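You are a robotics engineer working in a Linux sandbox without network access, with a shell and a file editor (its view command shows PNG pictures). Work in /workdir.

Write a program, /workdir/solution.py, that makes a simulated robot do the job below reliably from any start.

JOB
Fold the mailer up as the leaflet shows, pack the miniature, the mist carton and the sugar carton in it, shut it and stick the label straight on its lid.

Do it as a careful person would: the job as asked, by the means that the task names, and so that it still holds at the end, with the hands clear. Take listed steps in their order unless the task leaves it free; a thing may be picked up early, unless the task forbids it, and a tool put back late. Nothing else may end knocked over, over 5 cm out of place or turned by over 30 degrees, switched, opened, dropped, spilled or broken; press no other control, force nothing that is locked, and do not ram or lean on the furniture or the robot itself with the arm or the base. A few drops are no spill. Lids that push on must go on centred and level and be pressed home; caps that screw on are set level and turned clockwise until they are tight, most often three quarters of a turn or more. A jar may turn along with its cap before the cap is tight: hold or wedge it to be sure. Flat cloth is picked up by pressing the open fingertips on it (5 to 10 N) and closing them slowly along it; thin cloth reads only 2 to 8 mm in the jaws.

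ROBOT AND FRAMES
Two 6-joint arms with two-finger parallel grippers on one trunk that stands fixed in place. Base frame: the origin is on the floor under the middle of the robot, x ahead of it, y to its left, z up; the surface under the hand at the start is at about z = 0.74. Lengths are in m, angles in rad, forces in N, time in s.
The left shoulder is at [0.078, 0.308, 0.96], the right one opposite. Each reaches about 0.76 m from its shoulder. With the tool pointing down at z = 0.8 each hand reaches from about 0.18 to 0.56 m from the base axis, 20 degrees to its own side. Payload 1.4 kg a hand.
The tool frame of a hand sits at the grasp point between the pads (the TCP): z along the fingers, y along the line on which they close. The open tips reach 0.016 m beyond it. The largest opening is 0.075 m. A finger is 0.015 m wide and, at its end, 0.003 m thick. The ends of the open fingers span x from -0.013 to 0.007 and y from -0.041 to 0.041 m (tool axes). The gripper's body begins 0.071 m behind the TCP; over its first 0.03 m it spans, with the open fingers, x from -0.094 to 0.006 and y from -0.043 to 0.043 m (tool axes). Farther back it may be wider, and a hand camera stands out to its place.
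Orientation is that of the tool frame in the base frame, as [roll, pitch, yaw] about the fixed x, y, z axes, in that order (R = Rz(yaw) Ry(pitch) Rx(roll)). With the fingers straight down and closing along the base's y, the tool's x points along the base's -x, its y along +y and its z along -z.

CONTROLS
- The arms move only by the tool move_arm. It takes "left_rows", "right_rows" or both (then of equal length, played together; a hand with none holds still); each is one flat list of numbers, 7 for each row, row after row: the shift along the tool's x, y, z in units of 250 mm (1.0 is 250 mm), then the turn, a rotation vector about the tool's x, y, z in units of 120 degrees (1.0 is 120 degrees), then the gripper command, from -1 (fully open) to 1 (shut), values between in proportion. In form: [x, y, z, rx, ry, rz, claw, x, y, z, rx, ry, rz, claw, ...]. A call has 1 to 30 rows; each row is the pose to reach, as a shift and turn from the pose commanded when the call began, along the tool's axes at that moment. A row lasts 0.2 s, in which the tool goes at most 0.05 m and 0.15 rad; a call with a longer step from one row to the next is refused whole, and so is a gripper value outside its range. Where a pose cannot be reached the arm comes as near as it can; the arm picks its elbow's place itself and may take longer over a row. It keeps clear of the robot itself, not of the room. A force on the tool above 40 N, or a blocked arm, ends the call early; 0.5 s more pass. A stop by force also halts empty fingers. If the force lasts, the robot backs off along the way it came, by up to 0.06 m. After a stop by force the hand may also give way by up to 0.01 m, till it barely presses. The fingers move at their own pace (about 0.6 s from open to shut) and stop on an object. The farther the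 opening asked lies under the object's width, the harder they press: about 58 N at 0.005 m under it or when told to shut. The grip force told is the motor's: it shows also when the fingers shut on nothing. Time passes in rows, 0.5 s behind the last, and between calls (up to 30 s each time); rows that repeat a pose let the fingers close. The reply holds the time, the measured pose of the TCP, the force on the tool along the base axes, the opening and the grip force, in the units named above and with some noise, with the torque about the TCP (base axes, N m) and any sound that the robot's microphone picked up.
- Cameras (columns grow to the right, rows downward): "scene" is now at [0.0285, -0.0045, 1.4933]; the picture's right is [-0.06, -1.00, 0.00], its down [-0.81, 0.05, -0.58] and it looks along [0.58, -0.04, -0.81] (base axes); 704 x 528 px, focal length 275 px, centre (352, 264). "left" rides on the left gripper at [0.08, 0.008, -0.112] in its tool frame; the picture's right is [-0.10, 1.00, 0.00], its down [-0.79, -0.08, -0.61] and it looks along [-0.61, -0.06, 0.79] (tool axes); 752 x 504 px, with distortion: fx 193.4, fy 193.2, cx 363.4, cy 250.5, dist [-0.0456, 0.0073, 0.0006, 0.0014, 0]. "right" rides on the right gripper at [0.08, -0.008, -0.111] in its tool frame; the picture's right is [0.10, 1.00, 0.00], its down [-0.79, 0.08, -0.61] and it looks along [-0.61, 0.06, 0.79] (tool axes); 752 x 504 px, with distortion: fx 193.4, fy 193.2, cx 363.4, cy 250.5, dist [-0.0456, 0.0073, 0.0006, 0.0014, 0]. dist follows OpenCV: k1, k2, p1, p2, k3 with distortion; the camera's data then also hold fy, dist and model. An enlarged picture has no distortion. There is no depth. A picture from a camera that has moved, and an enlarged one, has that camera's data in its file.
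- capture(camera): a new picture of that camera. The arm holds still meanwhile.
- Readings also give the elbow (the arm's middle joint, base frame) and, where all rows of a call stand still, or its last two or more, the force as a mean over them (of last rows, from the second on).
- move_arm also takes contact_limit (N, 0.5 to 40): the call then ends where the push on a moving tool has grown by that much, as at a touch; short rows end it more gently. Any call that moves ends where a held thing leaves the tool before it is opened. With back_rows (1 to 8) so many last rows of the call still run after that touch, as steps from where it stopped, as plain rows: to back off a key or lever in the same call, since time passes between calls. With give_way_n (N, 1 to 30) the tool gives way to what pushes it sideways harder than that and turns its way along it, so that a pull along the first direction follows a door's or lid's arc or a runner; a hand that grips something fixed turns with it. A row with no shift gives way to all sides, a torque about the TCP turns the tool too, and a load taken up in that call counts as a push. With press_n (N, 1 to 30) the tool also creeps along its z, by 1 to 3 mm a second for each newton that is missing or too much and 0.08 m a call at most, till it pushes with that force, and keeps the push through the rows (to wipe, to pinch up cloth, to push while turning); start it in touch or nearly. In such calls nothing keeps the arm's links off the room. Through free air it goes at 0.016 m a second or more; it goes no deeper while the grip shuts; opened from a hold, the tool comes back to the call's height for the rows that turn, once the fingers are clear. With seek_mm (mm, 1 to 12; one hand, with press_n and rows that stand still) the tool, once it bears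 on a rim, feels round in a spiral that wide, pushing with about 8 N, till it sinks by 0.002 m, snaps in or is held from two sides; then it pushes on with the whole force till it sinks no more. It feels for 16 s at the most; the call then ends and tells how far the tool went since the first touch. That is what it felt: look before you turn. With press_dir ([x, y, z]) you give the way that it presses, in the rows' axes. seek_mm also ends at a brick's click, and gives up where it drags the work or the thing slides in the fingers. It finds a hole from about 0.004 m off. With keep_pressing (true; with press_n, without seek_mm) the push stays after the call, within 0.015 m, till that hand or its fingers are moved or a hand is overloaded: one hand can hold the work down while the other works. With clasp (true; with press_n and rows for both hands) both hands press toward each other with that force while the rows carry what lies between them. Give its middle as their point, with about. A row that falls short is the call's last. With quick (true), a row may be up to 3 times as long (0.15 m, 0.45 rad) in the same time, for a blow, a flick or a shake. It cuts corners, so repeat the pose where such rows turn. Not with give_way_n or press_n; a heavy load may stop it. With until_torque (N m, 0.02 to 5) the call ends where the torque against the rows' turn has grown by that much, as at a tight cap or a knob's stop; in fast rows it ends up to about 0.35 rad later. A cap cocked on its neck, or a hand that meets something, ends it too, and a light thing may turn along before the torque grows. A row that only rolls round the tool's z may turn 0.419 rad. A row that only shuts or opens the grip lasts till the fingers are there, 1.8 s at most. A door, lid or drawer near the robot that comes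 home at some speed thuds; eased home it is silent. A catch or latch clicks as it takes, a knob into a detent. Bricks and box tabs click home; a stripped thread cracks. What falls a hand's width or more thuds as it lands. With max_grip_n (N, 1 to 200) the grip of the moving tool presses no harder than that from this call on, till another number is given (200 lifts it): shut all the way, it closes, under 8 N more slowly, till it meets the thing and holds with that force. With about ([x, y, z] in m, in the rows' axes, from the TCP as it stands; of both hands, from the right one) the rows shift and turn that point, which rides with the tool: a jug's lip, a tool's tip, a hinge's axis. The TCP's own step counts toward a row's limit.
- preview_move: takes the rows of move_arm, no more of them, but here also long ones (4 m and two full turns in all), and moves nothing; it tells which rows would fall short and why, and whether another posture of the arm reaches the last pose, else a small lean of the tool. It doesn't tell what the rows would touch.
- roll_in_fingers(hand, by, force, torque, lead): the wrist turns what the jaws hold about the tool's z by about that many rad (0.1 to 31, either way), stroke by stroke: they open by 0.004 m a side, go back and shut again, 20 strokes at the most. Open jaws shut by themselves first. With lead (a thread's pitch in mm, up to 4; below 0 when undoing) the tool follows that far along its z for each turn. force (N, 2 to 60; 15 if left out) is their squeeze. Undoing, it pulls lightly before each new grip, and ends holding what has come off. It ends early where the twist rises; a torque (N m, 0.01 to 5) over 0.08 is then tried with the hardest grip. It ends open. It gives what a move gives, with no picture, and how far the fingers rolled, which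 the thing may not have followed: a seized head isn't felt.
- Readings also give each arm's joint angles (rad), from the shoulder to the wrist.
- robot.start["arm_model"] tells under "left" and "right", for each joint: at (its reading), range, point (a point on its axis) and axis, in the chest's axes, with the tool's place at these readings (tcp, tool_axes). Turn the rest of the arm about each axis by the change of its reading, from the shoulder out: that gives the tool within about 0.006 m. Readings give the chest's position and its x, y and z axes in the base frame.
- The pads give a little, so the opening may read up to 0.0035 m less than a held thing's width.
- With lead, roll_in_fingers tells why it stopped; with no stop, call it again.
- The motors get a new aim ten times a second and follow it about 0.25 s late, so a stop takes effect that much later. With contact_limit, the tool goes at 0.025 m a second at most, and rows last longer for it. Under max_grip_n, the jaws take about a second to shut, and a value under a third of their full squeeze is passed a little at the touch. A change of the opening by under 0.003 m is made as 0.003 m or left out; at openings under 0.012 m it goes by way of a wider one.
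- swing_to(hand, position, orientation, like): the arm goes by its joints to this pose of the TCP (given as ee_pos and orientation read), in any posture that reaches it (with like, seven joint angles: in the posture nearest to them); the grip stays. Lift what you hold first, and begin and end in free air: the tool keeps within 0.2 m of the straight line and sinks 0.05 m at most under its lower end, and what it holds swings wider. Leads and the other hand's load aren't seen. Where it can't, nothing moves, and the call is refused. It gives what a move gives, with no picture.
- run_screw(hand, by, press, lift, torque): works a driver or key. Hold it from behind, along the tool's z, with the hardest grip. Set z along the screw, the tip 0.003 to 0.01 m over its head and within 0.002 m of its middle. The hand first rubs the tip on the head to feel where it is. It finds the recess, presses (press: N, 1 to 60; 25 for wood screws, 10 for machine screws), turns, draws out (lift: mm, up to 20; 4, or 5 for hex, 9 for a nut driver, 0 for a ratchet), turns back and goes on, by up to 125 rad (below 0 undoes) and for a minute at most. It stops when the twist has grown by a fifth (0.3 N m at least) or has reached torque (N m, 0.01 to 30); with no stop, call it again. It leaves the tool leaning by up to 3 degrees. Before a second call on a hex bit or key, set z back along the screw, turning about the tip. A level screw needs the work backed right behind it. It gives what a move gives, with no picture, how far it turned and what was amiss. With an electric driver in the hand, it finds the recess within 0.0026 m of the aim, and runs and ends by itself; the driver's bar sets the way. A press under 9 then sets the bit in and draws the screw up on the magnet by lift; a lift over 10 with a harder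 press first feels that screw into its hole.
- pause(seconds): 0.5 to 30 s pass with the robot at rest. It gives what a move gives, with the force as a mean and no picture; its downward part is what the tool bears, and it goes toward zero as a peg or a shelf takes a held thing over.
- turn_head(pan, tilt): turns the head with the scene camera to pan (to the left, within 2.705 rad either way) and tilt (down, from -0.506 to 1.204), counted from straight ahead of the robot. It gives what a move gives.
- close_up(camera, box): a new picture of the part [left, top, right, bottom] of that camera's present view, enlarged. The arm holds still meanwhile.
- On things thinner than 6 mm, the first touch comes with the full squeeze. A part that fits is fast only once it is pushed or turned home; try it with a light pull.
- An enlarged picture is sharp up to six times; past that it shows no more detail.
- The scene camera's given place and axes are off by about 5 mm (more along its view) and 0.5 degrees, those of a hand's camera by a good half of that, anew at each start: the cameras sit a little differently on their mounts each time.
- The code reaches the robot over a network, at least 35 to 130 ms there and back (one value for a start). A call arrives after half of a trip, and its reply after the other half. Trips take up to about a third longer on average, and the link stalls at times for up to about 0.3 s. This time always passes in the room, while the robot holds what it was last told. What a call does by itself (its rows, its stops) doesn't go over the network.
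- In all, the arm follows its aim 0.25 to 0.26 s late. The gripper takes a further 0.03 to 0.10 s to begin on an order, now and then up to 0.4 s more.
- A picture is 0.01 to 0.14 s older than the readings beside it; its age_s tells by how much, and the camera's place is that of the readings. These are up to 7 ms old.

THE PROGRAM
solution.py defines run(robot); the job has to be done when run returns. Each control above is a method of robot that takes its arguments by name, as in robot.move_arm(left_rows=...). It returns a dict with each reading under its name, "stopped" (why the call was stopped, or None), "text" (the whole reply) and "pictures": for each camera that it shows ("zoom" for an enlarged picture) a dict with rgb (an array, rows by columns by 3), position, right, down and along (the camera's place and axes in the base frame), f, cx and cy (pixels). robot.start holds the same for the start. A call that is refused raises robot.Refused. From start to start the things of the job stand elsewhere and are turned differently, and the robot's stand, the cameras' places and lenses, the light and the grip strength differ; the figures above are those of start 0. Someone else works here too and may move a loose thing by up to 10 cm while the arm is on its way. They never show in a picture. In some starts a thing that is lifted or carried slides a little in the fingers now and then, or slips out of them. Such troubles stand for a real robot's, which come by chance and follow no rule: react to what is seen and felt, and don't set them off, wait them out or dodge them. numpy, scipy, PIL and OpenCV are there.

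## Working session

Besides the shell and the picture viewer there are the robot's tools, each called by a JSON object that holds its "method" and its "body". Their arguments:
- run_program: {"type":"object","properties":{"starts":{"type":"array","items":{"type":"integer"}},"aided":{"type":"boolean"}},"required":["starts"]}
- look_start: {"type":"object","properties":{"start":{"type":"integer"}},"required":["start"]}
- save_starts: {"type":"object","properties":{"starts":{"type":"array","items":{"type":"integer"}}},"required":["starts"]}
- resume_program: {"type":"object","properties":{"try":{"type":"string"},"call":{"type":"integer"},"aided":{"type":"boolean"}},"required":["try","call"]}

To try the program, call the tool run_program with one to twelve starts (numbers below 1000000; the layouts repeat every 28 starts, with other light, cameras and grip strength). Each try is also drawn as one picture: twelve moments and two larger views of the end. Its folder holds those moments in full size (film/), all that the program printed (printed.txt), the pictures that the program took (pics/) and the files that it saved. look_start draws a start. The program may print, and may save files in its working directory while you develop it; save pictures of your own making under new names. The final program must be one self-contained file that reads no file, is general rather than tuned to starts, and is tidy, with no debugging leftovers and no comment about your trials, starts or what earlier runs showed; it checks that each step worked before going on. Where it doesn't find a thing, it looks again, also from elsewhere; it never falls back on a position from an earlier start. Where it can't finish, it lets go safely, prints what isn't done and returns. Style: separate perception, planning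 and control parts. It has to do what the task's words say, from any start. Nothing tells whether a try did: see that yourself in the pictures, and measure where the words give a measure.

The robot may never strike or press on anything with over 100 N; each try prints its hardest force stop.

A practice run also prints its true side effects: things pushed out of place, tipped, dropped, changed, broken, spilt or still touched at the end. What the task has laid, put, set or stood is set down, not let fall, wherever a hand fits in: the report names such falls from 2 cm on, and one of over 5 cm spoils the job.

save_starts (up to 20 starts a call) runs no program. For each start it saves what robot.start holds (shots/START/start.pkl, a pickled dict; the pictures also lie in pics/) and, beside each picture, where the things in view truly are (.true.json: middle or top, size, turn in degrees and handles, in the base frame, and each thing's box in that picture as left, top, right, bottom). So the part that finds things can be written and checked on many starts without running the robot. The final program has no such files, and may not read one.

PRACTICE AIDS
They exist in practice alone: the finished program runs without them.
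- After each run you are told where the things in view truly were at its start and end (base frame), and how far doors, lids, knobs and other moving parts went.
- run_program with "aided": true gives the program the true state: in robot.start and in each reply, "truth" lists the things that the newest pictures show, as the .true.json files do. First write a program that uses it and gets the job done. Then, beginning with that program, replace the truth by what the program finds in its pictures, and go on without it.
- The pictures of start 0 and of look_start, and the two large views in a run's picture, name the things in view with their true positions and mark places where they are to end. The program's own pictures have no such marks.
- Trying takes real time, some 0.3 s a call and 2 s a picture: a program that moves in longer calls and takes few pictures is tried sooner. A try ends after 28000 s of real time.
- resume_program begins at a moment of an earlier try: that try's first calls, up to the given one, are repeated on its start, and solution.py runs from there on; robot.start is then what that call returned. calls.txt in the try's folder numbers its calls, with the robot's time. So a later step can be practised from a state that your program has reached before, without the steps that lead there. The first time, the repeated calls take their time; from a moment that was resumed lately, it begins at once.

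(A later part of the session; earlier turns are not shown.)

View /workdir/pics/m.png

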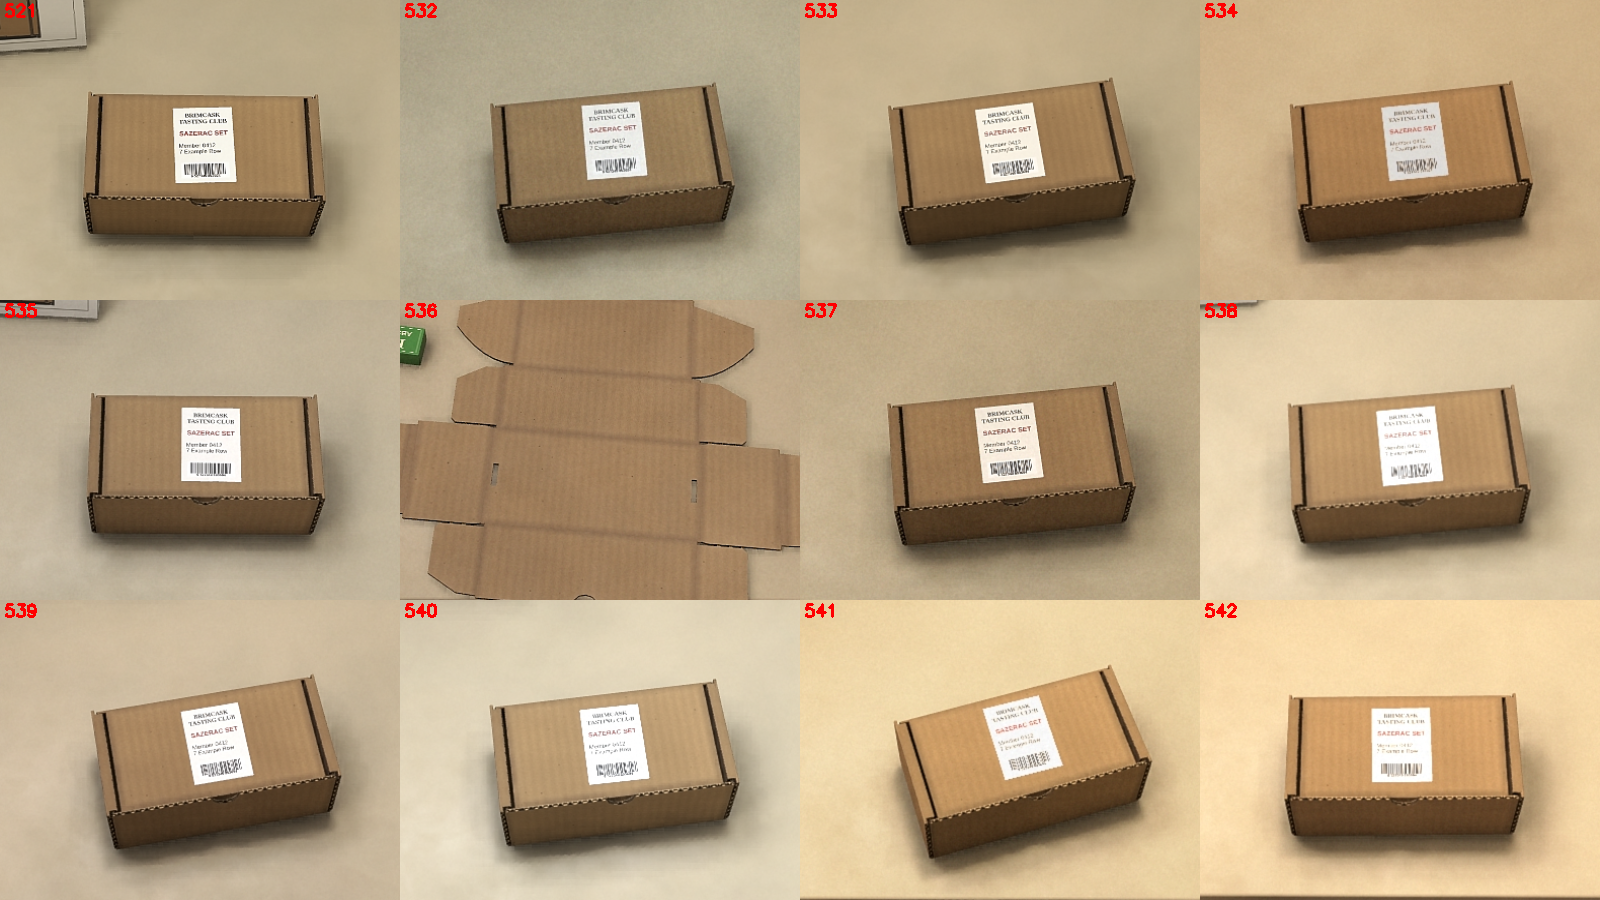

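{"method": "run_program", "body": {"starts": [536,543,544,545,546,547,548,550,551,552,553,554]}}

```text
start 536: the program ran to its end; ended at 1149 s after 984 calls; force stops 0; side effects: none; picture: runs/117_start536/film.png
truly, at the start (base frame, m): mailer middle [0.42, -0.05, 0.741], turned -95.0 degrees; miniature middle [0.465, 0.323, 0.75], turned -29.0 degrees; mailer inside top [0.424, -0.051, 0.743], turned -95.0 degrees; mist carton middle [0.565, 0.154, 0.748], turned 82.0 degrees; sugar carton middle [0.587, 0.311, 0.748], turned 28.0 degrees; label middle [0.551, -0.352, 0.815], turned -90.0 degrees; mailer right front ear middle [0.332, -0.153, 0.741], turned to -0.0 degrees (shut 90.0, open 0.0); mailer front wall middle [0.341, -0.043, 0.741], turned to -0.0 degrees (shut 90.0, open 0.0); mailer right outer wall middle [0.409, -0.177, 0.741], turned to -0.0 degrees (shut 90.0, open 0.0); mailer right wall top middle [0.406, -0.213, 0.741], turned to -0.0 degrees (shut 90.0, open 0.0); mailer right inner wall middle [0.402, -0.249, 0.741], turned to -0.0 degrees (shut 90.0, open 0.0); mailer right back ear middle [0.489, -0.167, 0.741], turned to 0.0 degrees (shut 90.0, open 0.0); mailer left front ear middle [0.352, 0.067, 0.741], turned to -0.0 degrees (shut 90.0, open 0.0); mailer back wall middle [0.5, -0.058, 0.741], turned to -0.0 degrees (shut 90.0, open 0.0); mailer left outer wall middle [0.432, 0.076, 0.741], turned to -0.0 degrees (shut 90.0, open 0.0); mailer right lid wing middle [0.568, -0.17, 0.741], turned to 0.0 degrees (shut 90.0, open 0.0)
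truly, at the end (base frame, m): sugar carton middle [0.401, 0.008, 0.788], turned -82.0 degrees; label middle [0.405, -0.001, 0.808], turned -83.0 degrees; label feeder middle [0.601, -0.352, 0.777], turned -90.0 degrees
truly, parts that move: mailer right front ear turns from 90 (shut) to 0 (open) degrees: -0 at the start, -26.8 to 155.6 on the way, 89.4 at the end; mailer front wall turns from 90 (shut) to 0 (open) degrees: -0 at the start, -0 to 146.1 on the way, 89.2 at the end; mailer right outer wall turns from 90 (shut) to 0 (open) degrees: -0 at the start, -0 to 90.3 on the way, 89.6 at the end; mailer right wall top turns from 90 (shut) to 0 (open) degrees: -0 at the start, -0.1 to 99.1 on the way, 82.6 at the end; mailer right inner wall turns from 90 (shut) to 0 (open) degrees: -0 at the start, -0 to 110.2 on the way, 96.7 at the end; mailer right back ear turns from 90 (shut) to 0 (open) degrees: 0 at the start, 0 to 164 on the way, 89.4 at the end; mailer left front ear turns from 90 (shut) to 0 (open) degrees: -0 at the start, -27 to 150.5 on the way, 89.4 at the end; mailer back wall turns from 90 (shut) to 0 (open) degrees: -0 at the start, -0 to 91.2 on the way, 91.1 at the end

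start 543: the program ran to its end; ended at 1374 s after 1102 calls; force stops 0; side effects: none; picture: runs/117_start543/film.png
truly, at the start (base frame, m): mailer middle [0.357, -0.059, 0.741], turned 57.0 degrees; miniature middle [0.247, 0.242, 0.75], turned 112.0 degrees; mailer inside top [0.354, -0.057, 0.743], turned 57.0 degrees; mist carton middle [0.348, 0.162, 0.748], turned -57.0 degrees; sugar carton middle [0.371, 0.279, 0.748], turned -129.0 degrees; label middle [0.27, -0.424, 0.815], turned -57.0 degrees; mailer right lid wing middle [0.283, 0.116, 0.741], turned to 0.0 degrees (shut 90.0, open 0.0); mailer left outer wall middle [0.288, -0.166, 0.741], turned to -0.0 degrees (shut 90.0, open 0.0); mailer right back ear middle [0.352, 0.076, 0.741], turned to 0.0 degrees (shut 90.0, open 0.0); mailer left back ear middle [0.231, -0.109, 0.741], turned to 0.0 degrees (shut 90.0, open 0.0); mailer left wall top middle [0.268, -0.197, 0.741], turned to -0.0 degrees (shut 90.0, open 0.0); mailer left front ear middle [0.363, -0.194, 0.741], turned to -0.0 degrees (shut 90.0, open 0.0); mailer left inner wall middle [0.248, -0.227, 0.741], turned to -0.0 degrees (shut 90.0, open 0.0); mailer back wall middle [0.29, -0.015, 0.741], turned to -0.0 degrees (shut 90.0, open 0.0); mailer front wall middle [0.424, -0.103, 0.741], turned to -0.0 degrees (shut 90.0, open 0.0); mailer lid middle [0.224, 0.027, 0.741], turned to -0.0 degrees (shut 90.0, open 0.0)
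truly, at the end (base frame, m): sugar carton middle [0.394, -0.019, 0.788], turned 90.0 degrees; label middle [0.396, -0.029, 0.808], turned -90.0 degrees; label feeder middle [0.312, -0.396, 0.777], turned -57.0 degrees
truly, parts that move: mailer right lid wing turns from 90 (shut) to 0 (open) degrees: 0 at the start, -0.4 to 172 on the way, 100.5 at the end; mailer left outer wall turns from 90 (shut) to 0 (open) degrees: -0 at the start, -4.9 to 90.4 on the way, 89.6 at the end; mailer right back ear turns from 90 (shut) to 0 (open) degrees: 0 at the start, 0 to 163.7 on the way, 89.4 at the end; mailer left back ear turns from 90 (shut) to 0 (open) degrees: 0 at the start, 0 to 171.7 on the way, 89.4 at the end; mailer left wall top turns from 90 (shut) to 0 (open) degrees: -0 at the start, -0.2 to 97.5 on the way, 94.7 at the end; mailer left front ear turns from 90 (shut) to 0 (open) degrees: -0 at the start, -24.3 to 150.7 on the way, 89.4 at the end; mailer left inner wall turns from 90 (shut) to 0 (open) degrees: -0 at the start, -0 to 110.2 on the way, 84.7 at the end; mailer back wall turns from 90 (shut) to 0 (open) degrees: -0 at the start, -0 to 91.2 on the way, 91.1 at the end

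start 544: the program ran to its end; ended at 1312 s after 1031 calls; force stops 0; side effects: none; picture: runs/117_start544/film.png
truly, at the start (base frame, m): mailer middle [0.431, -0.013, 0.741], turned -156.0 degrees; miniature middle [0.331, 0.285, 0.75], turned 52.0 degrees; mailer inside top [0.432, -0.017, 0.743], turned -156.0 degrees; mist carton middle [0.57, 0.229, 0.748], turned -79.0 degrees; sugar carton middle [0.447, 0.347, 0.748], turned 77.0 degrees; label middle [0.321, -0.432, 0.815], turned -67.0 degrees; label feeder middle [0.367, -0.412, 0.777], turned -67.0 degrees; mailer front wall middle [0.399, 0.06, 0.741], turned to -0.0 degrees (shut 90.0, open 0.0); mailer left front ear middle [0.5, 0.103, 0.741], turned to -0.0 degrees (shut 90.0, open 0.0); mailer right front ear middle [0.298, 0.014, 0.741], turned to -0.0 degrees (shut 90.0, open 0.0); mailer left outer wall middle [0.547, 0.038, 0.741], turned to -0.0 degrees (shut 90.0, open 0.0); mailer right outer wall middle [0.315, -0.064, 0.741], turned to -0.0 degrees (shut 90.0, open 0.0); mailer left wall top middle [0.581, 0.053, 0.741], turned to -0.0 degrees (shut 90.0, open 0.0); mailer right wall top middle [0.281, -0.079, 0.741], turned to -0.0 degrees (shut 90.0, open 0.0); mailer left inner wall middle [0.614, 0.067, 0.741], turned to -0.0 degrees (shut 90.0, open 0.0); mailer right lid wing middle [0.397, -0.2, 0.741], turned to 0.0 degrees (shut 90.0, open 0.0)
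truly, at the end (base frame, m): sugar carton middle [0.405, -0.019, 0.788], turned 90.0 degrees; label middle [0.405, -0.018, 0.808], turned -90.0 degrees; label feeder middle [0.367, -0.412, 0.777], turned -67.0 degrees
truly, parts that move: mailer front wall turns from 90 (shut) to 0 (open) degrees: -0 at the start, -0 to 147.5 on the way, 89.2 at the end; mailer left front ear turns from 90 (shut) to 0 (open) degrees: -0 at the start, -29.6 to 153.6 on the way, 89.4 at the end; mailer right front ear turns from 90 (shut) to 0 (open) degrees: -0 at the start, -29.5 to 154.4 on the way, 89.4 at the end; mailer left outer wall turns from 90 (shut) to 0 (open) degrees: -0 at the start, -5.6 to 90.4 on the way, 89.6 at the end; mailer right outer wall turns from 90 (shut) to 0 (open) degrees: -0 at the start, -0 to 90.3 on the way, 89.6 at the end; mailer left wall top turns from 90 (shut) to 0 (open) degrees: -0 at the start, -0.1 to 98.9 on the way, 94.7 at the end; mailer right wall top turns from 90 (shut) to 0 (open) degrees: -0 at the start, -0 to 99.2 on the way, 82.2 at the end; mailer left inner wall turns from 90 (shut) to 0 (open) degrees: -0 at the start, -0 to 110.2 on the way, 84.6 at the end
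making room: the carton has slipped out of the fingers

start 545: the program ran to its end; ended at 1304 s after 1072 calls; force stops 0; side effects: none; picture: runs/117_start545/film.png
truly, at the start (base frame, m): mailer middle [0.528, -0.081, 0.741], turned 136.0 degrees; miniature middle [0.613, 0.236, 0.75], turned -25.0 degrees; mailer inside top [0.525, -0.084, 0.743], turned 136.0 degrees; mist carton middle [0.6, 0.396, 0.748], turned 134.0 degrees; sugar carton middle [0.415, 0.289, 0.748], turned -25.0 degrees; label middle [0.441, -0.363, 0.815], turned -94.0 degrees; mailer right lid wing middle [0.341, -0.119, 0.741], turned to 0.0 degrees (shut 90.0, open 0.0); mailer right back ear middle [0.394, -0.06, 0.741], turned to 0.0 degrees (shut 90.0, open 0.0); mailer lid middle [0.417, -0.194, 0.741], turned to -0.0 degrees (shut 90.0, open 0.0); mailer tuck flap middle [0.364, -0.247, 0.741], turned to -0.0 degrees (shut 90.0, open 0.0); mailer back wall middle [0.471, -0.138, 0.741], turned to -0.0 degrees (shut 90.0, open 0.0); mailer right outer wall middle [0.437, 0.008, 0.741], turned to -0.0 degrees (shut 90.0, open 0.0); mailer right wall top middle [0.411, 0.034, 0.741], turned to -0.0 degrees (shut 90.0, open 0.0); mailer right inner wall middle [0.385, 0.059, 0.741], turned to -0.0 degrees (shut 90.0, open 0.0); mailer left lid wing middle [0.493, -0.268, 0.741], turned to 0.0 degrees (shut 90.0, open 0.0); mailer left back ear middle [0.551, -0.214, 0.741], turned to 0.0 degrees (shut 90.0, open 0.0)
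truly, at the end (base frame, m): mailer middle [0.401, -0.021, 0.741], turned -91.0 degrees; sugar carton middle [0.401, -0.022, 0.788], turned -91.0 degrees; label middle [0.396, -0.027, 0.808], turned -92.0 degrees; label feeder middle [0.491, -0.367, 0.777], turned -94.0 degrees
truly, parts that move: mailer right lid wing turns from 90 (shut) to 0 (open) degrees: 0 at the start, 0 to 172 on the way, 102.3 at the end; mailer right back ear turns from 90 (shut) to 0 (open) degrees: 0 at the start, 0 to 166.3 on the way, 89.4 at the end; mailer lid turns from 90 (shut) to 0 (open) degrees: -0 at the start, -45.3 to 91.5 on the way, 91.5 at the end; mailer tuck flap turns from 90 (shut) to 0 (open) degrees: -0 at the start, -3.1 to 114.8 on the way, 88.1 at the end; mailer back wall turns from 90 (shut) to 0 (open) degrees: -0 at the start, -0 to 91.2 on the way, 91.1 at the end; mailer right outer wall turns from 90 (shut) to 0 (open) degrees: -0 at the start, -0.1 to 90 on the way, 89.6 at the end; mailer right wall top turns from 90 (shut) to 0 (open) degrees: -0 at the start, -0.1 to 98.1 on the way, 82.1 at the end; mailer right inner wall turns from 90 (shut) to 0 (open) degrees: -0 at the start, -0 to 110.3 on the way, 97.3 at the end

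start 546: the program ran to its end; ended at 1268 s after 1006 calls; force stops 0; side effects: none; picture: runs/117_start546/film.png
truly, at the start (base frame, m): mailer middle [0.388, -0.042, 0.741], turned -101.0 degrees; miniature middle [0.346, 0.261, 0.75], turned 169.0 degrees; mailer inside top [0.392, -0.042, 0.743], turned -101.0 degrees; mist carton middle [0.539, 0.128, 0.748], turned -150.0 degrees; sugar carton middle [0.463, 0.273, 0.748], turned 73.0 degrees; label middle [0.547, -0.418, 0.815], turned -63.0 degrees; mailer right front ear middle [0.29, -0.134, 0.741], turned to -0.0 degrees (shut 90.0, open 0.0); mailer right outer wall middle [0.363, -0.166, 0.741], turned to -0.0 degrees (shut 90.0, open 0.0); mailer right wall top middle [0.356, -0.202, 0.741], turned to -0.0 degrees (shut 90.0, open 0.0); mailer left inner wall middle [0.427, 0.154, 0.741], turned to -0.0 degrees (shut 90.0, open 0.0); mailer front wall middle [0.31, -0.026, 0.741], turned to 0.0 degrees (shut 90.0, open 0.0); mailer right inner wall middle [0.349, -0.238, 0.741], turned to -0.0 degrees (shut 90.0, open 0.0); mailer left wall top middle [0.42, 0.119, 0.741], turned to -0.0 degrees (shut 90.0, open 0.0); mailer left front ear middle [0.333, 0.082, 0.741], turned to -0.0 degrees (shut 90.0, open 0.0); mailer left outer wall middle [0.413, 0.083, 0.741], turned to -0.0 degrees (shut 90.0, open 0.0); mailer right back ear middle [0.443, -0.165, 0.741], turned to 0.0 degrees (shut 90.0, open 0.0)
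truly, at the end (base frame, m): mailer middle [0.397, -0.034, 0.741], turned -80.0 degrees; mist carton middle [0.397, -0.034, 0.771], turned -80.0 degrees; sugar carton middle [0.396, -0.035, 0.788], turned 99.0 degrees; label middle [0.397, -0.039, 0.808], turned -81.0 degrees; label feeder middle [0.591, -0.395, 0.777], turned -63.0 degrees
truly, parts that move: mailer right front ear turns from 90 (shut) to 0 (open) degrees: -0 at the start, -29.6 to 154.4 on the way, 89.4 at the end; mailer right outer wall turns from 90 (shut) to 0 (open) degrees: -0 at the start, -0 to 90 on the way, 89.6 at the end; mailer right wall top turns from 90 (shut) to 0 (open) degrees: -0 at the start, -0.1 to 98.6 on the way, 81.9 at the end; mailer left inner wall turns from 90 (shut) to 0 (open) degrees: -0 at the start, -0 to 110.2 on the way, 84.7 at the end; mailer front wall turns from 90 (shut) to 0 (open) degrees: 0 at the start, 0 to 147.6 on the way, 89.2 at the end; mailer right inner wall turns from 90 (shut) to 0 (open) degrees: -0 at the start, -0 to 110.2 on the way, 97.5 at the end; mailer left wall top turns from 90 (shut) to 0 (open) degrees: -0 at the start, -0.2 to 98.6 on the way, 94.7 at the end; mailer left front ear turns from 90 (shut) to 0 (open) degrees: -0 at the start, -29.8 to 154.8 on the way, 89.4 at the end

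start 547: the program ran to its end; ended at 1271 s after 968 calls; force stops 0; side effects: none; picture: runs/117_start547/film.png
truly, at the start (base frame, m): mailer middle [0.467, -0.038, 0.741], turned -80.0 degrees; miniature middle [0.458, 0.294, 0.75], turned -175.0 degrees; mailer inside top [0.471, -0.037, 0.743], turned -80.0 degrees; mist carton middle [0.582, 0.298, 0.748], turned 65.0 degrees; sugar carton middle [0.638, 0.41, 0.748], turned -8.0 degrees; label middle [0.384, -0.379, 0.815], turned -93.0 degrees; mailer front wall middle [0.388, -0.052, 0.741], turned to 0.0 degrees (shut 90.0, open 0.0); mailer left inner wall middle [0.432, 0.159, 0.741], turned to -0.0 degrees (shut 90.0, open 0.0); mailer right front ear middle [0.409, -0.16, 0.741], turned to -0.0 degrees (shut 90.0, open 0.0); mailer left wall top middle [0.438, 0.123, 0.741], turned to -0.0 degrees (shut 90.0, open 0.0); mailer left front ear middle [0.37, 0.057, 0.741], turned to -0.0 degrees (shut 90.0, open 0.0); mailer left outer wall middle [0.444, 0.087, 0.741], turned to -0.0 degrees (shut 90.0, open 0.0); mailer right outer wall middle [0.489, -0.163, 0.741], turned to -0.0 degrees (shut 90.0, open 0.0); mailer right wall top middle [0.495, -0.199, 0.741], turned to -0.0 degrees (shut 90.0, open 0.0); mailer left back ear middle [0.525, 0.084, 0.741], turned to 0.0 degrees (shut 90.0, open 0.0); mailer right inner wall middle [0.502, -0.235, 0.741], turned to -0.0 degrees (shut 90.0, open 0.0)
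truly, at the end (base frame, m): mailer middle [0.435, -0.008, 0.741], turned -73.0 degrees; sugar carton middle [0.432, -0.003, 0.788], turned -73.0 degrees; label middle [0.436, -0.009, 0.808], turned -73.0 degrees; label feeder middle [0.434, -0.382, 0.777], turned -93.0 degrees
truly, parts that move: mailer front wall turns from 90 (shut) to 0 (open) degrees: 0 at the start, 0 to 146 on the way, 89.2 at the end; mailer left inner wall turns from 90 (shut) to 0 (open) degrees: -0 at the start, -0 to 110.2 on the way, 84.7 at the end; mailer right front ear turns from 90 (shut) to 0 (open) degrees: -0 at the start, -26.6 to 152.5 on the way, 89.4 at the end; mailer left wall top turns from 90 (shut) to 0 (open) degrees: -0 at the start, -0.1 to 98.6 on the way, 94.7 at the end; mailer left front ear turns from 90 (shut) to 0 (open) degrees: -0 at the start, -26.8 to 153 on the way, 89.4 at the end; mailer left outer wall turns from 90 (shut) to 0 (open) degrees: -0 at the start, -6 to 90.3 on the way, 89.6 at the end; mailer right outer wall turns from 90 (shut) to 0 (open) degrees: -0 at the start, -0 to 90.3 on the way, 89.6 at the end; mailer right wall top turns from 90 (shut) to 0 (open) degrees: -0 at the start, -0.1 to 99.3 on the way, 82 at the end

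start 548: the program ran to its end; ended at 1266 s after 1040 calls; force stops 0; side effects: none; picture: runs/117_start548/film.png
truly, at the start (base frame, m): mailer middle [0.246, -0.065, 0.741], turned -89.0 degrees; miniature middle [0.422, 0.177, 0.75], turned -100.0 degrees; mailer inside top [0.25, -0.065, 0.743], turned -89.0 degrees; mist carton middle [0.47, 0.319, 0.748], turned -76.0 degrees; sugar carton middle [0.509, 0.121, 0.748], turned -7.0 degrees; label middle [0.31, -0.408, 0.815], turned -61.0 degrees; mailer back wall middle [0.326, -0.063, 0.741], turned to -0.0 degrees (shut 90.0, open 0.0); mailer right back ear middle [0.327, -0.173, 0.741], turned to 0.0 degrees (shut 90.0, open 0.0); mailer lid middle [0.404, -0.061, 0.741], turned to -0.0 degrees (shut 90.0, open 0.0); mailer right outer wall middle [0.249, -0.192, 0.741], turned to -0.0 degrees (shut 90.0, open 0.0); mailer right lid wing middle [0.406, -0.167, 0.741], turned to 0.0 degrees (shut 90.0, open 0.0); mailer right wall top middle [0.25, -0.228, 0.741], turned to -0.0 degrees (shut 90.0, open 0.0); mailer front wall middle [0.166, -0.067, 0.741], turned to -0.0 degrees (shut 90.0, open 0.0); mailer left back ear middle [0.322, 0.047, 0.741], turned to 0.0 degrees (shut 90.0, open 0.0); mailer right front ear middle [0.17, -0.177, 0.741], turned to -0.0 degrees (shut 90.0, open 0.0); mailer right inner wall middle [0.251, -0.264, 0.741], turned to -0.0 degrees (shut 90.0, open 0.0)
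truly, at the end (base frame, m): mailer middle [0.39, 0.0, 0.741], turned -81.0 degrees; mist carton middle [0.391, 0.005, 0.771], turned 99.0 degrees; sugar carton middle [0.391, 0.001, 0.788], turned -81.0 degrees; label middle [0.39, -0.002, 0.808], turned -81.0 degrees; label feeder middle [0.354, -0.384, 0.777], turned -61.0 degrees
truly, parts that move: mailer back wall turns from 90 (shut) to 0 (open) degrees: -0 at the start, -0 to 91.2 on the way, 91.1 at the end; mailer right back ear turns from 90 (shut) to 0 (open) degrees: 0 at the start, 0 to 161.2 on the way, 89.4 at the end; mailer lid turns from 90 (shut) to 0 (open) degrees: -0 at the start, -46.7 to 91.5 on the way, 91.5 at the end; mailer right outer wall turns from 90 (shut) to 0 (open) degrees: -0 at the start, -0 to 90.1 on the way, 89.6 at the end; mailer right lid wing turns from 90 (shut) to 0 (open) degrees: 0 at the start, 0 to 172 on the way, 102.5 at the end; mailer right wall top turns from 90 (shut) to 0 (open) degrees: -0 at the start, -0.1 to 98.9 on the way, 82.4 at the end; mailer front wall turns from 90 (shut) to 0 (open) degrees: -0 at the start, -0 to 149.3 on the way, 89.2 at the end; mailer left back ear turns from 90 (shut) to 0 (open) degrees: 0 at the start, 0 to 164.6 on the way, 89.4 at the end

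start 550: the program ran to its end; ended at 1279 s after 1085 calls; force stops 0; side effects: none; picture: runs/117_start550/film.png
truly, at the start (base frame, m): mailer middle [0.381, -0.032, 0.741], turned -90.0 degrees; miniature middle [0.473, 0.344, 0.75], turned -97.0 degrees; mailer inside top [0.385, -0.032, 0.743], turned -90.0 degrees; mist carton middle [0.583, 0.349, 0.748], turned -86.0 degrees; sugar carton middle [0.518, 0.23, 0.748], turned 171.0 degrees; label middle [0.421, -0.379, 0.815], turned -108.0 degrees; label feeder middle [0.469, -0.394, 0.777], turned -108.0 degrees; mailer right inner wall middle [0.38, -0.232, 0.741], turned to -0.0 degrees (shut 90.0, open 0.0); mailer right wall top middle [0.38, -0.196, 0.741], turned to -0.0 degrees (shut 90.0, open 0.0); mailer right outer wall middle [0.381, -0.159, 0.741], turned to -0.0 degrees (shut 90.0, open 0.0); mailer right front ear middle [0.302, -0.142, 0.741], turned to -0.0 degrees (shut 90.0, open 0.0); mailer right back ear middle [0.459, -0.143, 0.741], turned to 0.0 degrees (shut 90.0, open 0.0)
truly, at the end (base frame, m): mailer middle [0.396, -0.011, 0.741], turned -83.0 degrees; mist carton middle [0.395, -0.007, 0.771], turned 97.0 degrees; sugar carton middle [0.395, -0.01, 0.788], turned 96.0 degrees; label middle [0.4, -0.013, 0.808], turned -82.0 degrees; label feeder middle [0.469, -0.394, 0.777], turned -108.0 degrees
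truly, parts that move: mailer right inner wall turns from 90 (shut) to 0 (open) degrees: -0 at the start, -0 to 110.2 on the way, 97 at the end; mailer right wall top turns from 90 (shut) to 0 (open) degrees: -0 at the start, -0.1 to 99.1 on the way, 82.4 at the end; mailer right outer wall turns from 90 (shut) to 0 (open) degrees: -0 at the start, -0 to 90.3 on the way, 89.6 at the end; mailer right front ear turns from 90 (shut) to 0 (open) degrees: -0 at the start, -27.9 to 157.3 on the way, 89.4 at the end; mailer right back ear turns from 90 (shut) to 0 (open) degrees: 0 at the start, 0 to 160.5 on the way, 89.4 at the end; mailer left outer wall turns from 90 (shut) to 0 (open) degrees: -0 at the start, -5.3 to 90.4 on the way, 89.6 at the end; mailer left wall top turns from 90 (shut) to 0 (open) degrees: -0 at the start, -0.2 to 98.6 on the way, 83.7 at the end; mailer left front ear turns from 90 (shut) to 0 (open) degrees: -0 at the start, -27.9 to 153.5 on the way, 89.7 at the end

start 551: the program ran to its end; ended at 1295 s after 1046 calls; force stops 0; side effects: none; picture: runs/117_start551/film.png
truly, at the start (base frame, m): mailer middle [0.452, -0.044, 0.741], turned -133.0 degrees; miniature middle [0.367, 0.164, 0.75], turned 99.0 degrees; mailer inside top [0.455, -0.047, 0.743], turned -133.0 degrees; mist carton middle [0.422, 0.283, 0.748], turned -138.0 degrees; sugar carton middle [0.488, 0.193, 0.748], turned -178.0 degrees; label middle [0.437, -0.493, 0.815], turned -76.0 degrees; mailer right wall top middle [0.34, -0.165, 0.741], turned to -0.0 degrees (shut 90.0, open 0.0); mailer right front ear middle [0.319, -0.072, 0.741], turned to -0.0 degrees (shut 90.0, open 0.0); mailer right outer wall middle [0.365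, -0.138, 0.741], turned to -0.0 degrees (shut 90.0, open 0.0); mailer right inner wall middle [0.316, -0.191, 0.741], turned to -0.0 degrees (shut 90.0, open 0.0); mailer right back ear middle [0.434, -0.179, 0.741], turned to 0.0 degrees (shut 90.0, open 0.0); mailer front wall middle [0.393, 0.01, 0.741], turned to -0.0 degrees (shut 90.0, open 0.0); mailer left front ear middle [0.469, 0.09, 0.741], turned to -0.0 degrees (shut 90.0, open 0.0); mailer back wall middle [0.51, -0.099, 0.741], turned to -0.0 degrees (shut 90.0, open 0.0); mailer right lid wing middle [0.495, -0.229, 0.741], turned to 0.0 degrees (shut 90.0, open 0.0); mailer left outer wall middle [0.538, 0.049, 0.741], turned to -0.0 degrees (shut 90.0, open 0.0)
truly, at the end (base frame, m): mailer middle [0.389, -0.001, 0.741], turned -83.0 degrees; mist carton middle [0.389, -0.003, 0.771], turned 97.0 degrees; sugar carton middle [0.389, -0.003, 0.788], turned 97.0 degrees; label middle [0.384, -0.004, 0.808], turned -84.0 degrees; label feeder middle [0.485, -0.481, 0.777], turned -76.0 degrees
truly, parts that move: mailer right wall top turns from 90 (shut) to 0 (open) degrees: -0 at the start, -0.1 to 98.9 on the way, 83.6 at the end; mailer right front ear turns from 90 (shut) to 0 (open) degrees: -0 at the start, -27.1 to 155.2 on the way, 89.4 at the end; mailer right outer wall turns from 90 (shut) to 0 (open) degrees: -0 at the start, -0.1 to 90.1 on the way, 89.6 at the end; mailer right inner wall turns from 90 (shut) to 0 (open) degrees: -0 at the start, -0 to 110.4 on the way, 95.7 at the end; mailer right back ear turns from 90 (shut) to 0 (open) degrees: 0 at the start, 0 to 165.1 on the way, 89.4 at the end; mailer front wall turns from 90 (shut) to 0 (open) degrees: -0 at the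 start, -0 to 146.2 on the way, 89.2 at the end; mailer left front ear turns from 90 (shut) to 0 (open) degrees: -0 at the start, -27.3 to 151.8 on the way, 89.4 at the end; mailer back wall turns from 90 (shut) to 0 (open) degrees: -0 at the start, -0 to 91.2 on the way, 91.1 at the end

start 552: the program ran to its end; ended at 1337 s after 1088 calls; force stops 0; side effects: none; picture: runs/117_start552/film.png
truly, at the start (base frame, m): mailer middle [0.503, -0.191, 0.741], turned 142.0 degrees; miniature middle [0.365, 0.171, 0.75], turned 4.0 degrees; mailer inside top [0.501, -0.194, 0.743], turned 142.0 degrees; mist carton middle [0.551, 0.236, 0.748], turned 65.0 degrees; sugar carton middle [0.545, 0.107, 0.748], turned -154.0 degrees; label middle [0.446, -0.566, 0.815], turned -66.0 degrees; mailer right lid wing middle [0.322, -0.249, 0.741], turned to 0.0 degrees (shut 90.0, open 0.0); mailer right back ear middle [0.368, -0.184, 0.741], turned to 0.0 degrees (shut 90.0, open 0.0); mailer lid middle [0.405, -0.315, 0.741], turned to -0.0 degrees (shut 90.0, open 0.0); mailer right outer wall middle [0.404, -0.112, 0.741], turned to -0.0 degrees (shut 90.0, open 0.0); mailer back wall middle [0.454, -0.254, 0.741], turned to -0.0 degrees (shut 90.0, open 0.0); mailer right wall top middle [0.375, -0.089, 0.741], turned to -0.0 degrees (shut 90.0, open 0.0); mailer right inner wall middle [0.347, -0.067, 0.741], turned to -0.0 degrees (shut 90.0, open 0.0); mailer tuck flap middle [0.359, -0.374, 0.741], turned to -0.0 degrees (shut 90.0, open 0.0); mailer right front ear middle [0.466, -0.061, 0.741], turned to -0.0 degrees (shut 90.0, open 0.0); mailer left lid wing middle [0.489, -0.38, 0.741], turned to 0.0 degrees (shut 90.0, open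 0.0)
truly, at the end (base frame, m): mailer middle [0.397, -0.016, 0.741], turned -82.0 degrees; sugar carton middle [0.396, -0.018, 0.788], turned 98.0 degrees; label middle [0.399, -0.017, 0.808], turned -82.0 degrees; label feeder middle [0.492, -0.545, 0.777], turned -66.0 degrees
truly, parts that move: mailer right lid wing turns from 90 (shut) to 0 (open) degrees: 0 at the start, -0.7 to 172 on the way, 99.9 at the end; mailer right back ear turns from 90 (shut) to 0 (open) degrees: 0 at the start, 0 to 167 on the way, 89.4 at the end; mailer lid turns from 90 (shut) to 0 (open) degrees: -0 at the start, -43.7 to 91.5 on the way, 91.5 at the end; mailer right outer wall turns from 90 (shut) to 0 (open) degrees: -0 at the start, -0 to 90.3 on the way, 89.6 at the end; mailer back wall turns from 90 (shut) to 0 (open) degrees: -0 at the start, -0.1 to 91.2 on the way, 91.1 at the end; mailer right wall top turns from 90 (shut) to 0 (open) degrees: -0 at the start, -0.1 to 99.1 on the way, 82.1 at the end; mailer right inner wall turns from 90 (shut) to 0 (open) degrees: -0 at the start, -0 to 110.1 on the way, 97.2 at the end; mailer tuck flap turns from 90 (shut) to 0 (open) degrees: -0 at the start, -3.5 to 114.8 on the way, 88.1 at the end

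start 553: the program ran to its end; ended at 1252 s after 1035 calls; force stops 0; side effects: none; picture: runs/117_start553/film.png
truly, at the start (base frame, m): mailer middle [0.403, -0.153, 0.741], turned -60.0 degrees; miniature middle [0.58, 0.169, 0.75], turned 65.0 degrees; mailer inside top [0.406, -0.151, 0.743], turned -60.0 degrees; mist carton middle [0.336, 0.347, 0.748], turned -31.0 degrees; sugar carton middle [0.396, 0.16, 0.748], turned 84.0 degrees; label middle [0.357, -0.459, 0.815], turned -84.0 degrees; mailer front wall middle [0.334, -0.194, 0.741], turned to 0.0 degrees (shut 90.0, open 0.0); mailer left front ear middle [0.28, -0.098, 0.741], turned to -0.0 degrees (shut 90.0, open 0.0); mailer left inner wall middle [0.302, 0.019, 0.741], turned to -0.0 degrees (shut 90.0, open 0.0); mailer left outer wall middle [0.339, -0.044, 0.741], turned to -0.0 degrees (shut 90.0, open 0.0); mailer left wall top middle [0.32, -0.012, 0.741], turned to -0.0 degrees (shut 90.0, open 0.0); mailer right front ear middle [0.391, -0.288, 0.741], turned to -0.0 degrees (shut 90.0, open 0.0); mailer left back ear middle [0.415, -0.019, 0.741], turned to 0.0 degrees (shut 90.0, open 0.0); mailer back wall middle [0.472, -0.113, 0.741], turned to -0.0 degrees (shut 90.0, open 0.0); mailer right outer wall middle [0.467, -0.263, 0.741], turned to -0.0 degrees (shut 90.0, open 0.0); mailer left lid wing middle [0.485, 0.018, 0.741], turned to 0.0 degrees (shut 90.0, open 0.0)
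truly, at the end (base frame, m): mailer middle [0.395, -0.009, 0.741], turned -84.0 degrees; mist carton middle [0.396, -0.011, 0.771], turned -84.0 degrees; sugar carton middle [0.395, -0.004, 0.788], turned 95.0 degrees; label middle [0.399, -0.01, 0.808], turned -85.0 degrees; label feeder middle [0.406, -0.454, 0.777], turned -84.0 degrees
truly, parts that move: mailer front wall turns from 90 (shut) to 0 (open) degrees: 0 at the start, 0 to 147 on the way, 89.2 at the end; mailer left front ear turns from 90 (shut) to 0 (open) degrees: -0 at the start, -27.9 to 151.9 on the way, 89.4 at the end; mailer left inner wall turns from 90 (shut) to 0 (open) degrees: -0 at the start, -0 to 110.1 on the way, 84.6 at the end; mailer left outer wall turns from 90 (shut) to 0 (open) degrees: -0 at the start, -4.6 to 90.4 on the way, 89.6 at the end; mailer left wall top turns from 90 (shut) to 0 (open) degrees: -0 at the start, -0.2 to 98.7 on the way, 94.7 at the end; mailer right front ear turns from 90 (shut) to 0 (open) degrees: -0 at the start, -27.9 to 155.4 on the way, 89.4 at the end; mailer left back ear turns from 90 (shut) to 0 (open) degrees: 0 at the start, 0 to 169.2 on the way, 89.4 at the end; mailer back wall turns from 90 (shut) to 0 (open) degrees: -0 at the start, -0 to 91.2 on the way, 91.1 at the end
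making room: the carton has slipped out of the fingers

start 554: the program ran to its end; ended at 1154 s after 955 calls; force stops 0; side effects: none; picture: runs/117_start554/film.png
truly, at the start (base frame, m): mailer middle [0.437, -0.163, 0.741], turned -76.0 degrees; miniature middle [0.339, 0.227, 0.75], turned 163.0 degrees; mailer inside top [0.441, -0.162, 0.743], turned -76.0 degrees; mist carton middle [0.511, 0.036, 0.748], turned 111.0 degrees; sugar carton middle [0.532, 0.173, 0.748], turned 24.0 degrees; label middle [0.307, -0.52, 0.815], turned -123.0 degrees; mailer front wall middle [0.36, -0.182, 0.741], turned to 0.0 degrees (shut 90.0, open 0.0); mailer left front ear middle [0.335, -0.074, 0.741], turned to -0.0 degrees (shut 90.0, open 0.0); mailer right front ear middle [0.387, -0.288, 0.741], turned to -0.0 degrees (shut 90.0, open 0.0); mailer left outer wall middle [0.407, -0.039, 0.741], turned to -0.0 degrees (shut 90.0, open 0.0); mailer left wall top middle [0.398, -0.004, 0.741], turned to -0.0 degrees (shut 90.0, open 0.0); mailer right outer wall middle [0.467, -0.286, 0.741], turned to -0.0 degrees (shut 90.0, open 0.0); mailer left inner wall middle [0.39, 0.031, 0.741], turned to -0.0 degrees (shut 90.0, open 0.0); mailer back wall middle [0.515, -0.144, 0.741], turned to -0.0 degrees (shut 90.0, open 0.0); mailer left back ear middle [0.487, -0.037, 0.741], turned to 0.0 degrees (shut 90.0, open 0.0); mailer right wall top middle [0.476, -0.322, 0.741], turned to -0.0 degrees (shut 90.0, open 0.0)
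truly, at the end (base frame, m): mailer middle [0.355, -0.003, 0.741], turned -91.0 degrees; miniature middle [0.354, -0.004, 0.753], turned 89.0 degrees; mist carton middle [0.353, -0.004, 0.771], turned 89.0 degrees; sugar carton middle [0.352, 0.0, 0.788], turned 89.0 degrees; label middle [0.307, -0.52, 0.815], turned -123.0 degrees; label feeder middle [0.349, -0.547, 0.777], turned -123.0 degrees
truly, parts that move: mailer front wall turns from 90 (shut) to 0 (open) degrees: 0 at the start, 0 to 147.1 on the way, 90.2 at the end; mailer left front ear turns from 90 (shut) to 0 (open) degrees: -0 at the start, -28 to 146.4 on the way, 89.4 at the end; mailer right front ear turns from 90 (shut) to 0 (open) degrees: -0 at the start, -27.9 to 156.2 on the way, 89.4 at the end; mailer left outer wall turns from 90 (shut) to 0 (open) degrees: -0 at the start, -6 to 90.2 on the way, 89.6 at the end; mailer left wall top turns from 90 (shut) to 0 (open) degrees: -0 at the start, -0.2 to 98.6 on the way, 82.9 at the end; mailer right outer wall turns from 90 (shut) to 0 (open) degrees: -0 at the start, -0 to 90.3 on the way, 89.6 at the end; mailer left inner wall turns from 90 (shut) to 0 (open) degrees: -0 at the start, -0 to 110 on the way, 96.5 at the end; mailer back wall turns from 90 (shut) to 0 (open) degrees: -0 at the start, -0 to 91.1 on the way, 90.7 at the end
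The job is not finished: the step "the left wing" does not succeed. Not done: the left wing, the right wing, the tuck flap, shutting the lid, the label.
```

```bash
cd /workdir
cmp solution.py dev/sol_117.py; ls runs/117_start554/pics | grep png | sed 's/.png//' | sort -n | tail -40 | tr '\n' ' '; cat dev/zs.py | head -20; cat dev/rp.py | head -40 | cut -c1-200
```

```text
632_zoom 641_zoom 652_zoom 653_zoom 656_zoom 676_zoom 689_zoom 692_zoom 697_zoom 706_zoom 710_zoom 725_zoom 728_zoom 747_zoom 763_zoom 766_zoom 771_zoom 780_zoom 781_zoom 784_left 816_zoom 817_zoom 820_left 853_zoom 854_zoom 858_left 891_zoom 894_zoom 899_zoom 920_zoom 923_zoom 928_zoom 949_zoom 952_zoom 957_zoom 977_zoom 980_zoom 986_zoom 1006_zoom 1009_zoom """zs.py RUN_startN [n...]: list or montage of the zoom pictures of a run"""
import glob,cv2,numpy as np,os,sys
opt=dict(a.split('=') for a in sys.argv[1:] if '=' in a); args=[a for a in sys.argv[1:] if '=' not in a]
ims=[]; w=int(opt.get('w',400)); c=int(opt.get('cols',4))
for a in args:
    if '_' in a:
        fs={int(os.path.basename(f).split('_')[0]):f for f in glob.glob(f'/workdir/runs/{a}/pics/*_zoom.png')}
        if len(args)==1: print(*sorted(fs))
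        continue
    lo,hi=map(int,(a.split('-')*2)[:2]) if '-' in a else (int(a),int(a))
    for n in sorted(fs):
        if lo<=n<=hi:
            im=cv2.resize(cv2.imread(fs[n]),(w,w*3//4),interpolation=cv2.INTER_AREA); cv2.putText(im,str(n),(4,16),0,0.55,(0,0,255),2); ims.append(im)
if ims:
    while len(ims)%c and len(ims)>c: ims.append(0*ims[0])
    cv2.imwrite('/workdir/pics/m.png',np.vstack([np.hstack(ims[i:i+c]) for i in range(0,len(ims),c)]))
"""replay(run) -> Job with table and tint from an unaided run's pictures; ev(j, n) -> Evidence of zoom picture n"""
exec(open('/workdir/dev/off.py').read())
def pic(png):
    j=json.load(open(png[:-4]+'.json')); j['rgb']=cv2.cvtColor(cv2.imread(png),cv2.COLOR_BGR2RGB); return j
class Replay:
    Refused=Exception
    def __init__(s,run):
        s.start=pickle.load(open('/workdir/shots/0/start.pkl','rb')); s.dir=f'/workdir/runs/{run}/pics/'
        for h in HANDS: s.start[h+'_ee_pos']=[0.24,0.52*SIDE[h],1.0]
        s.queue=sorted(glob.glob(s.dir+'*_zoom.png'),key=lambda f:int(os.path.basename(f).split('_')[0]))
    def turn_head(s,**k): return {**s.start,'text':''}
    def capture(s,camera): return {'pictures':{'scene':pic(sorted(glob.glob(s.dir+'*_scene.png'))[1])}}
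    def close_up(s,**k): return {'pictures':{'zoom':pic(s.queue.pop(0) if len(s.queue)>1 else s.queue[0])}}
def replay(run):
    j=Job(Replay(run)); j.overlook(0,1.1); return j
def ev(j,n):
    j.rig.robot.queue=[j.rig.robot.dir+f'{n:03d}_zoom.png']; return j.evidence(0.46)
def draw(e,box):
    im=bgr(e.view).copy(); dots(im,e.view.project(e.edges(box)),(0,255,0))
    return np.hstack([im,cv2.cvtColor(np.uint8(127+127*e.card),cv2.COLOR_GRAY2BGR)])
```

```bash
cd /workdir && python3 dev/zs.py 117_start554 780 891-1009
```

```text
(no output)
```

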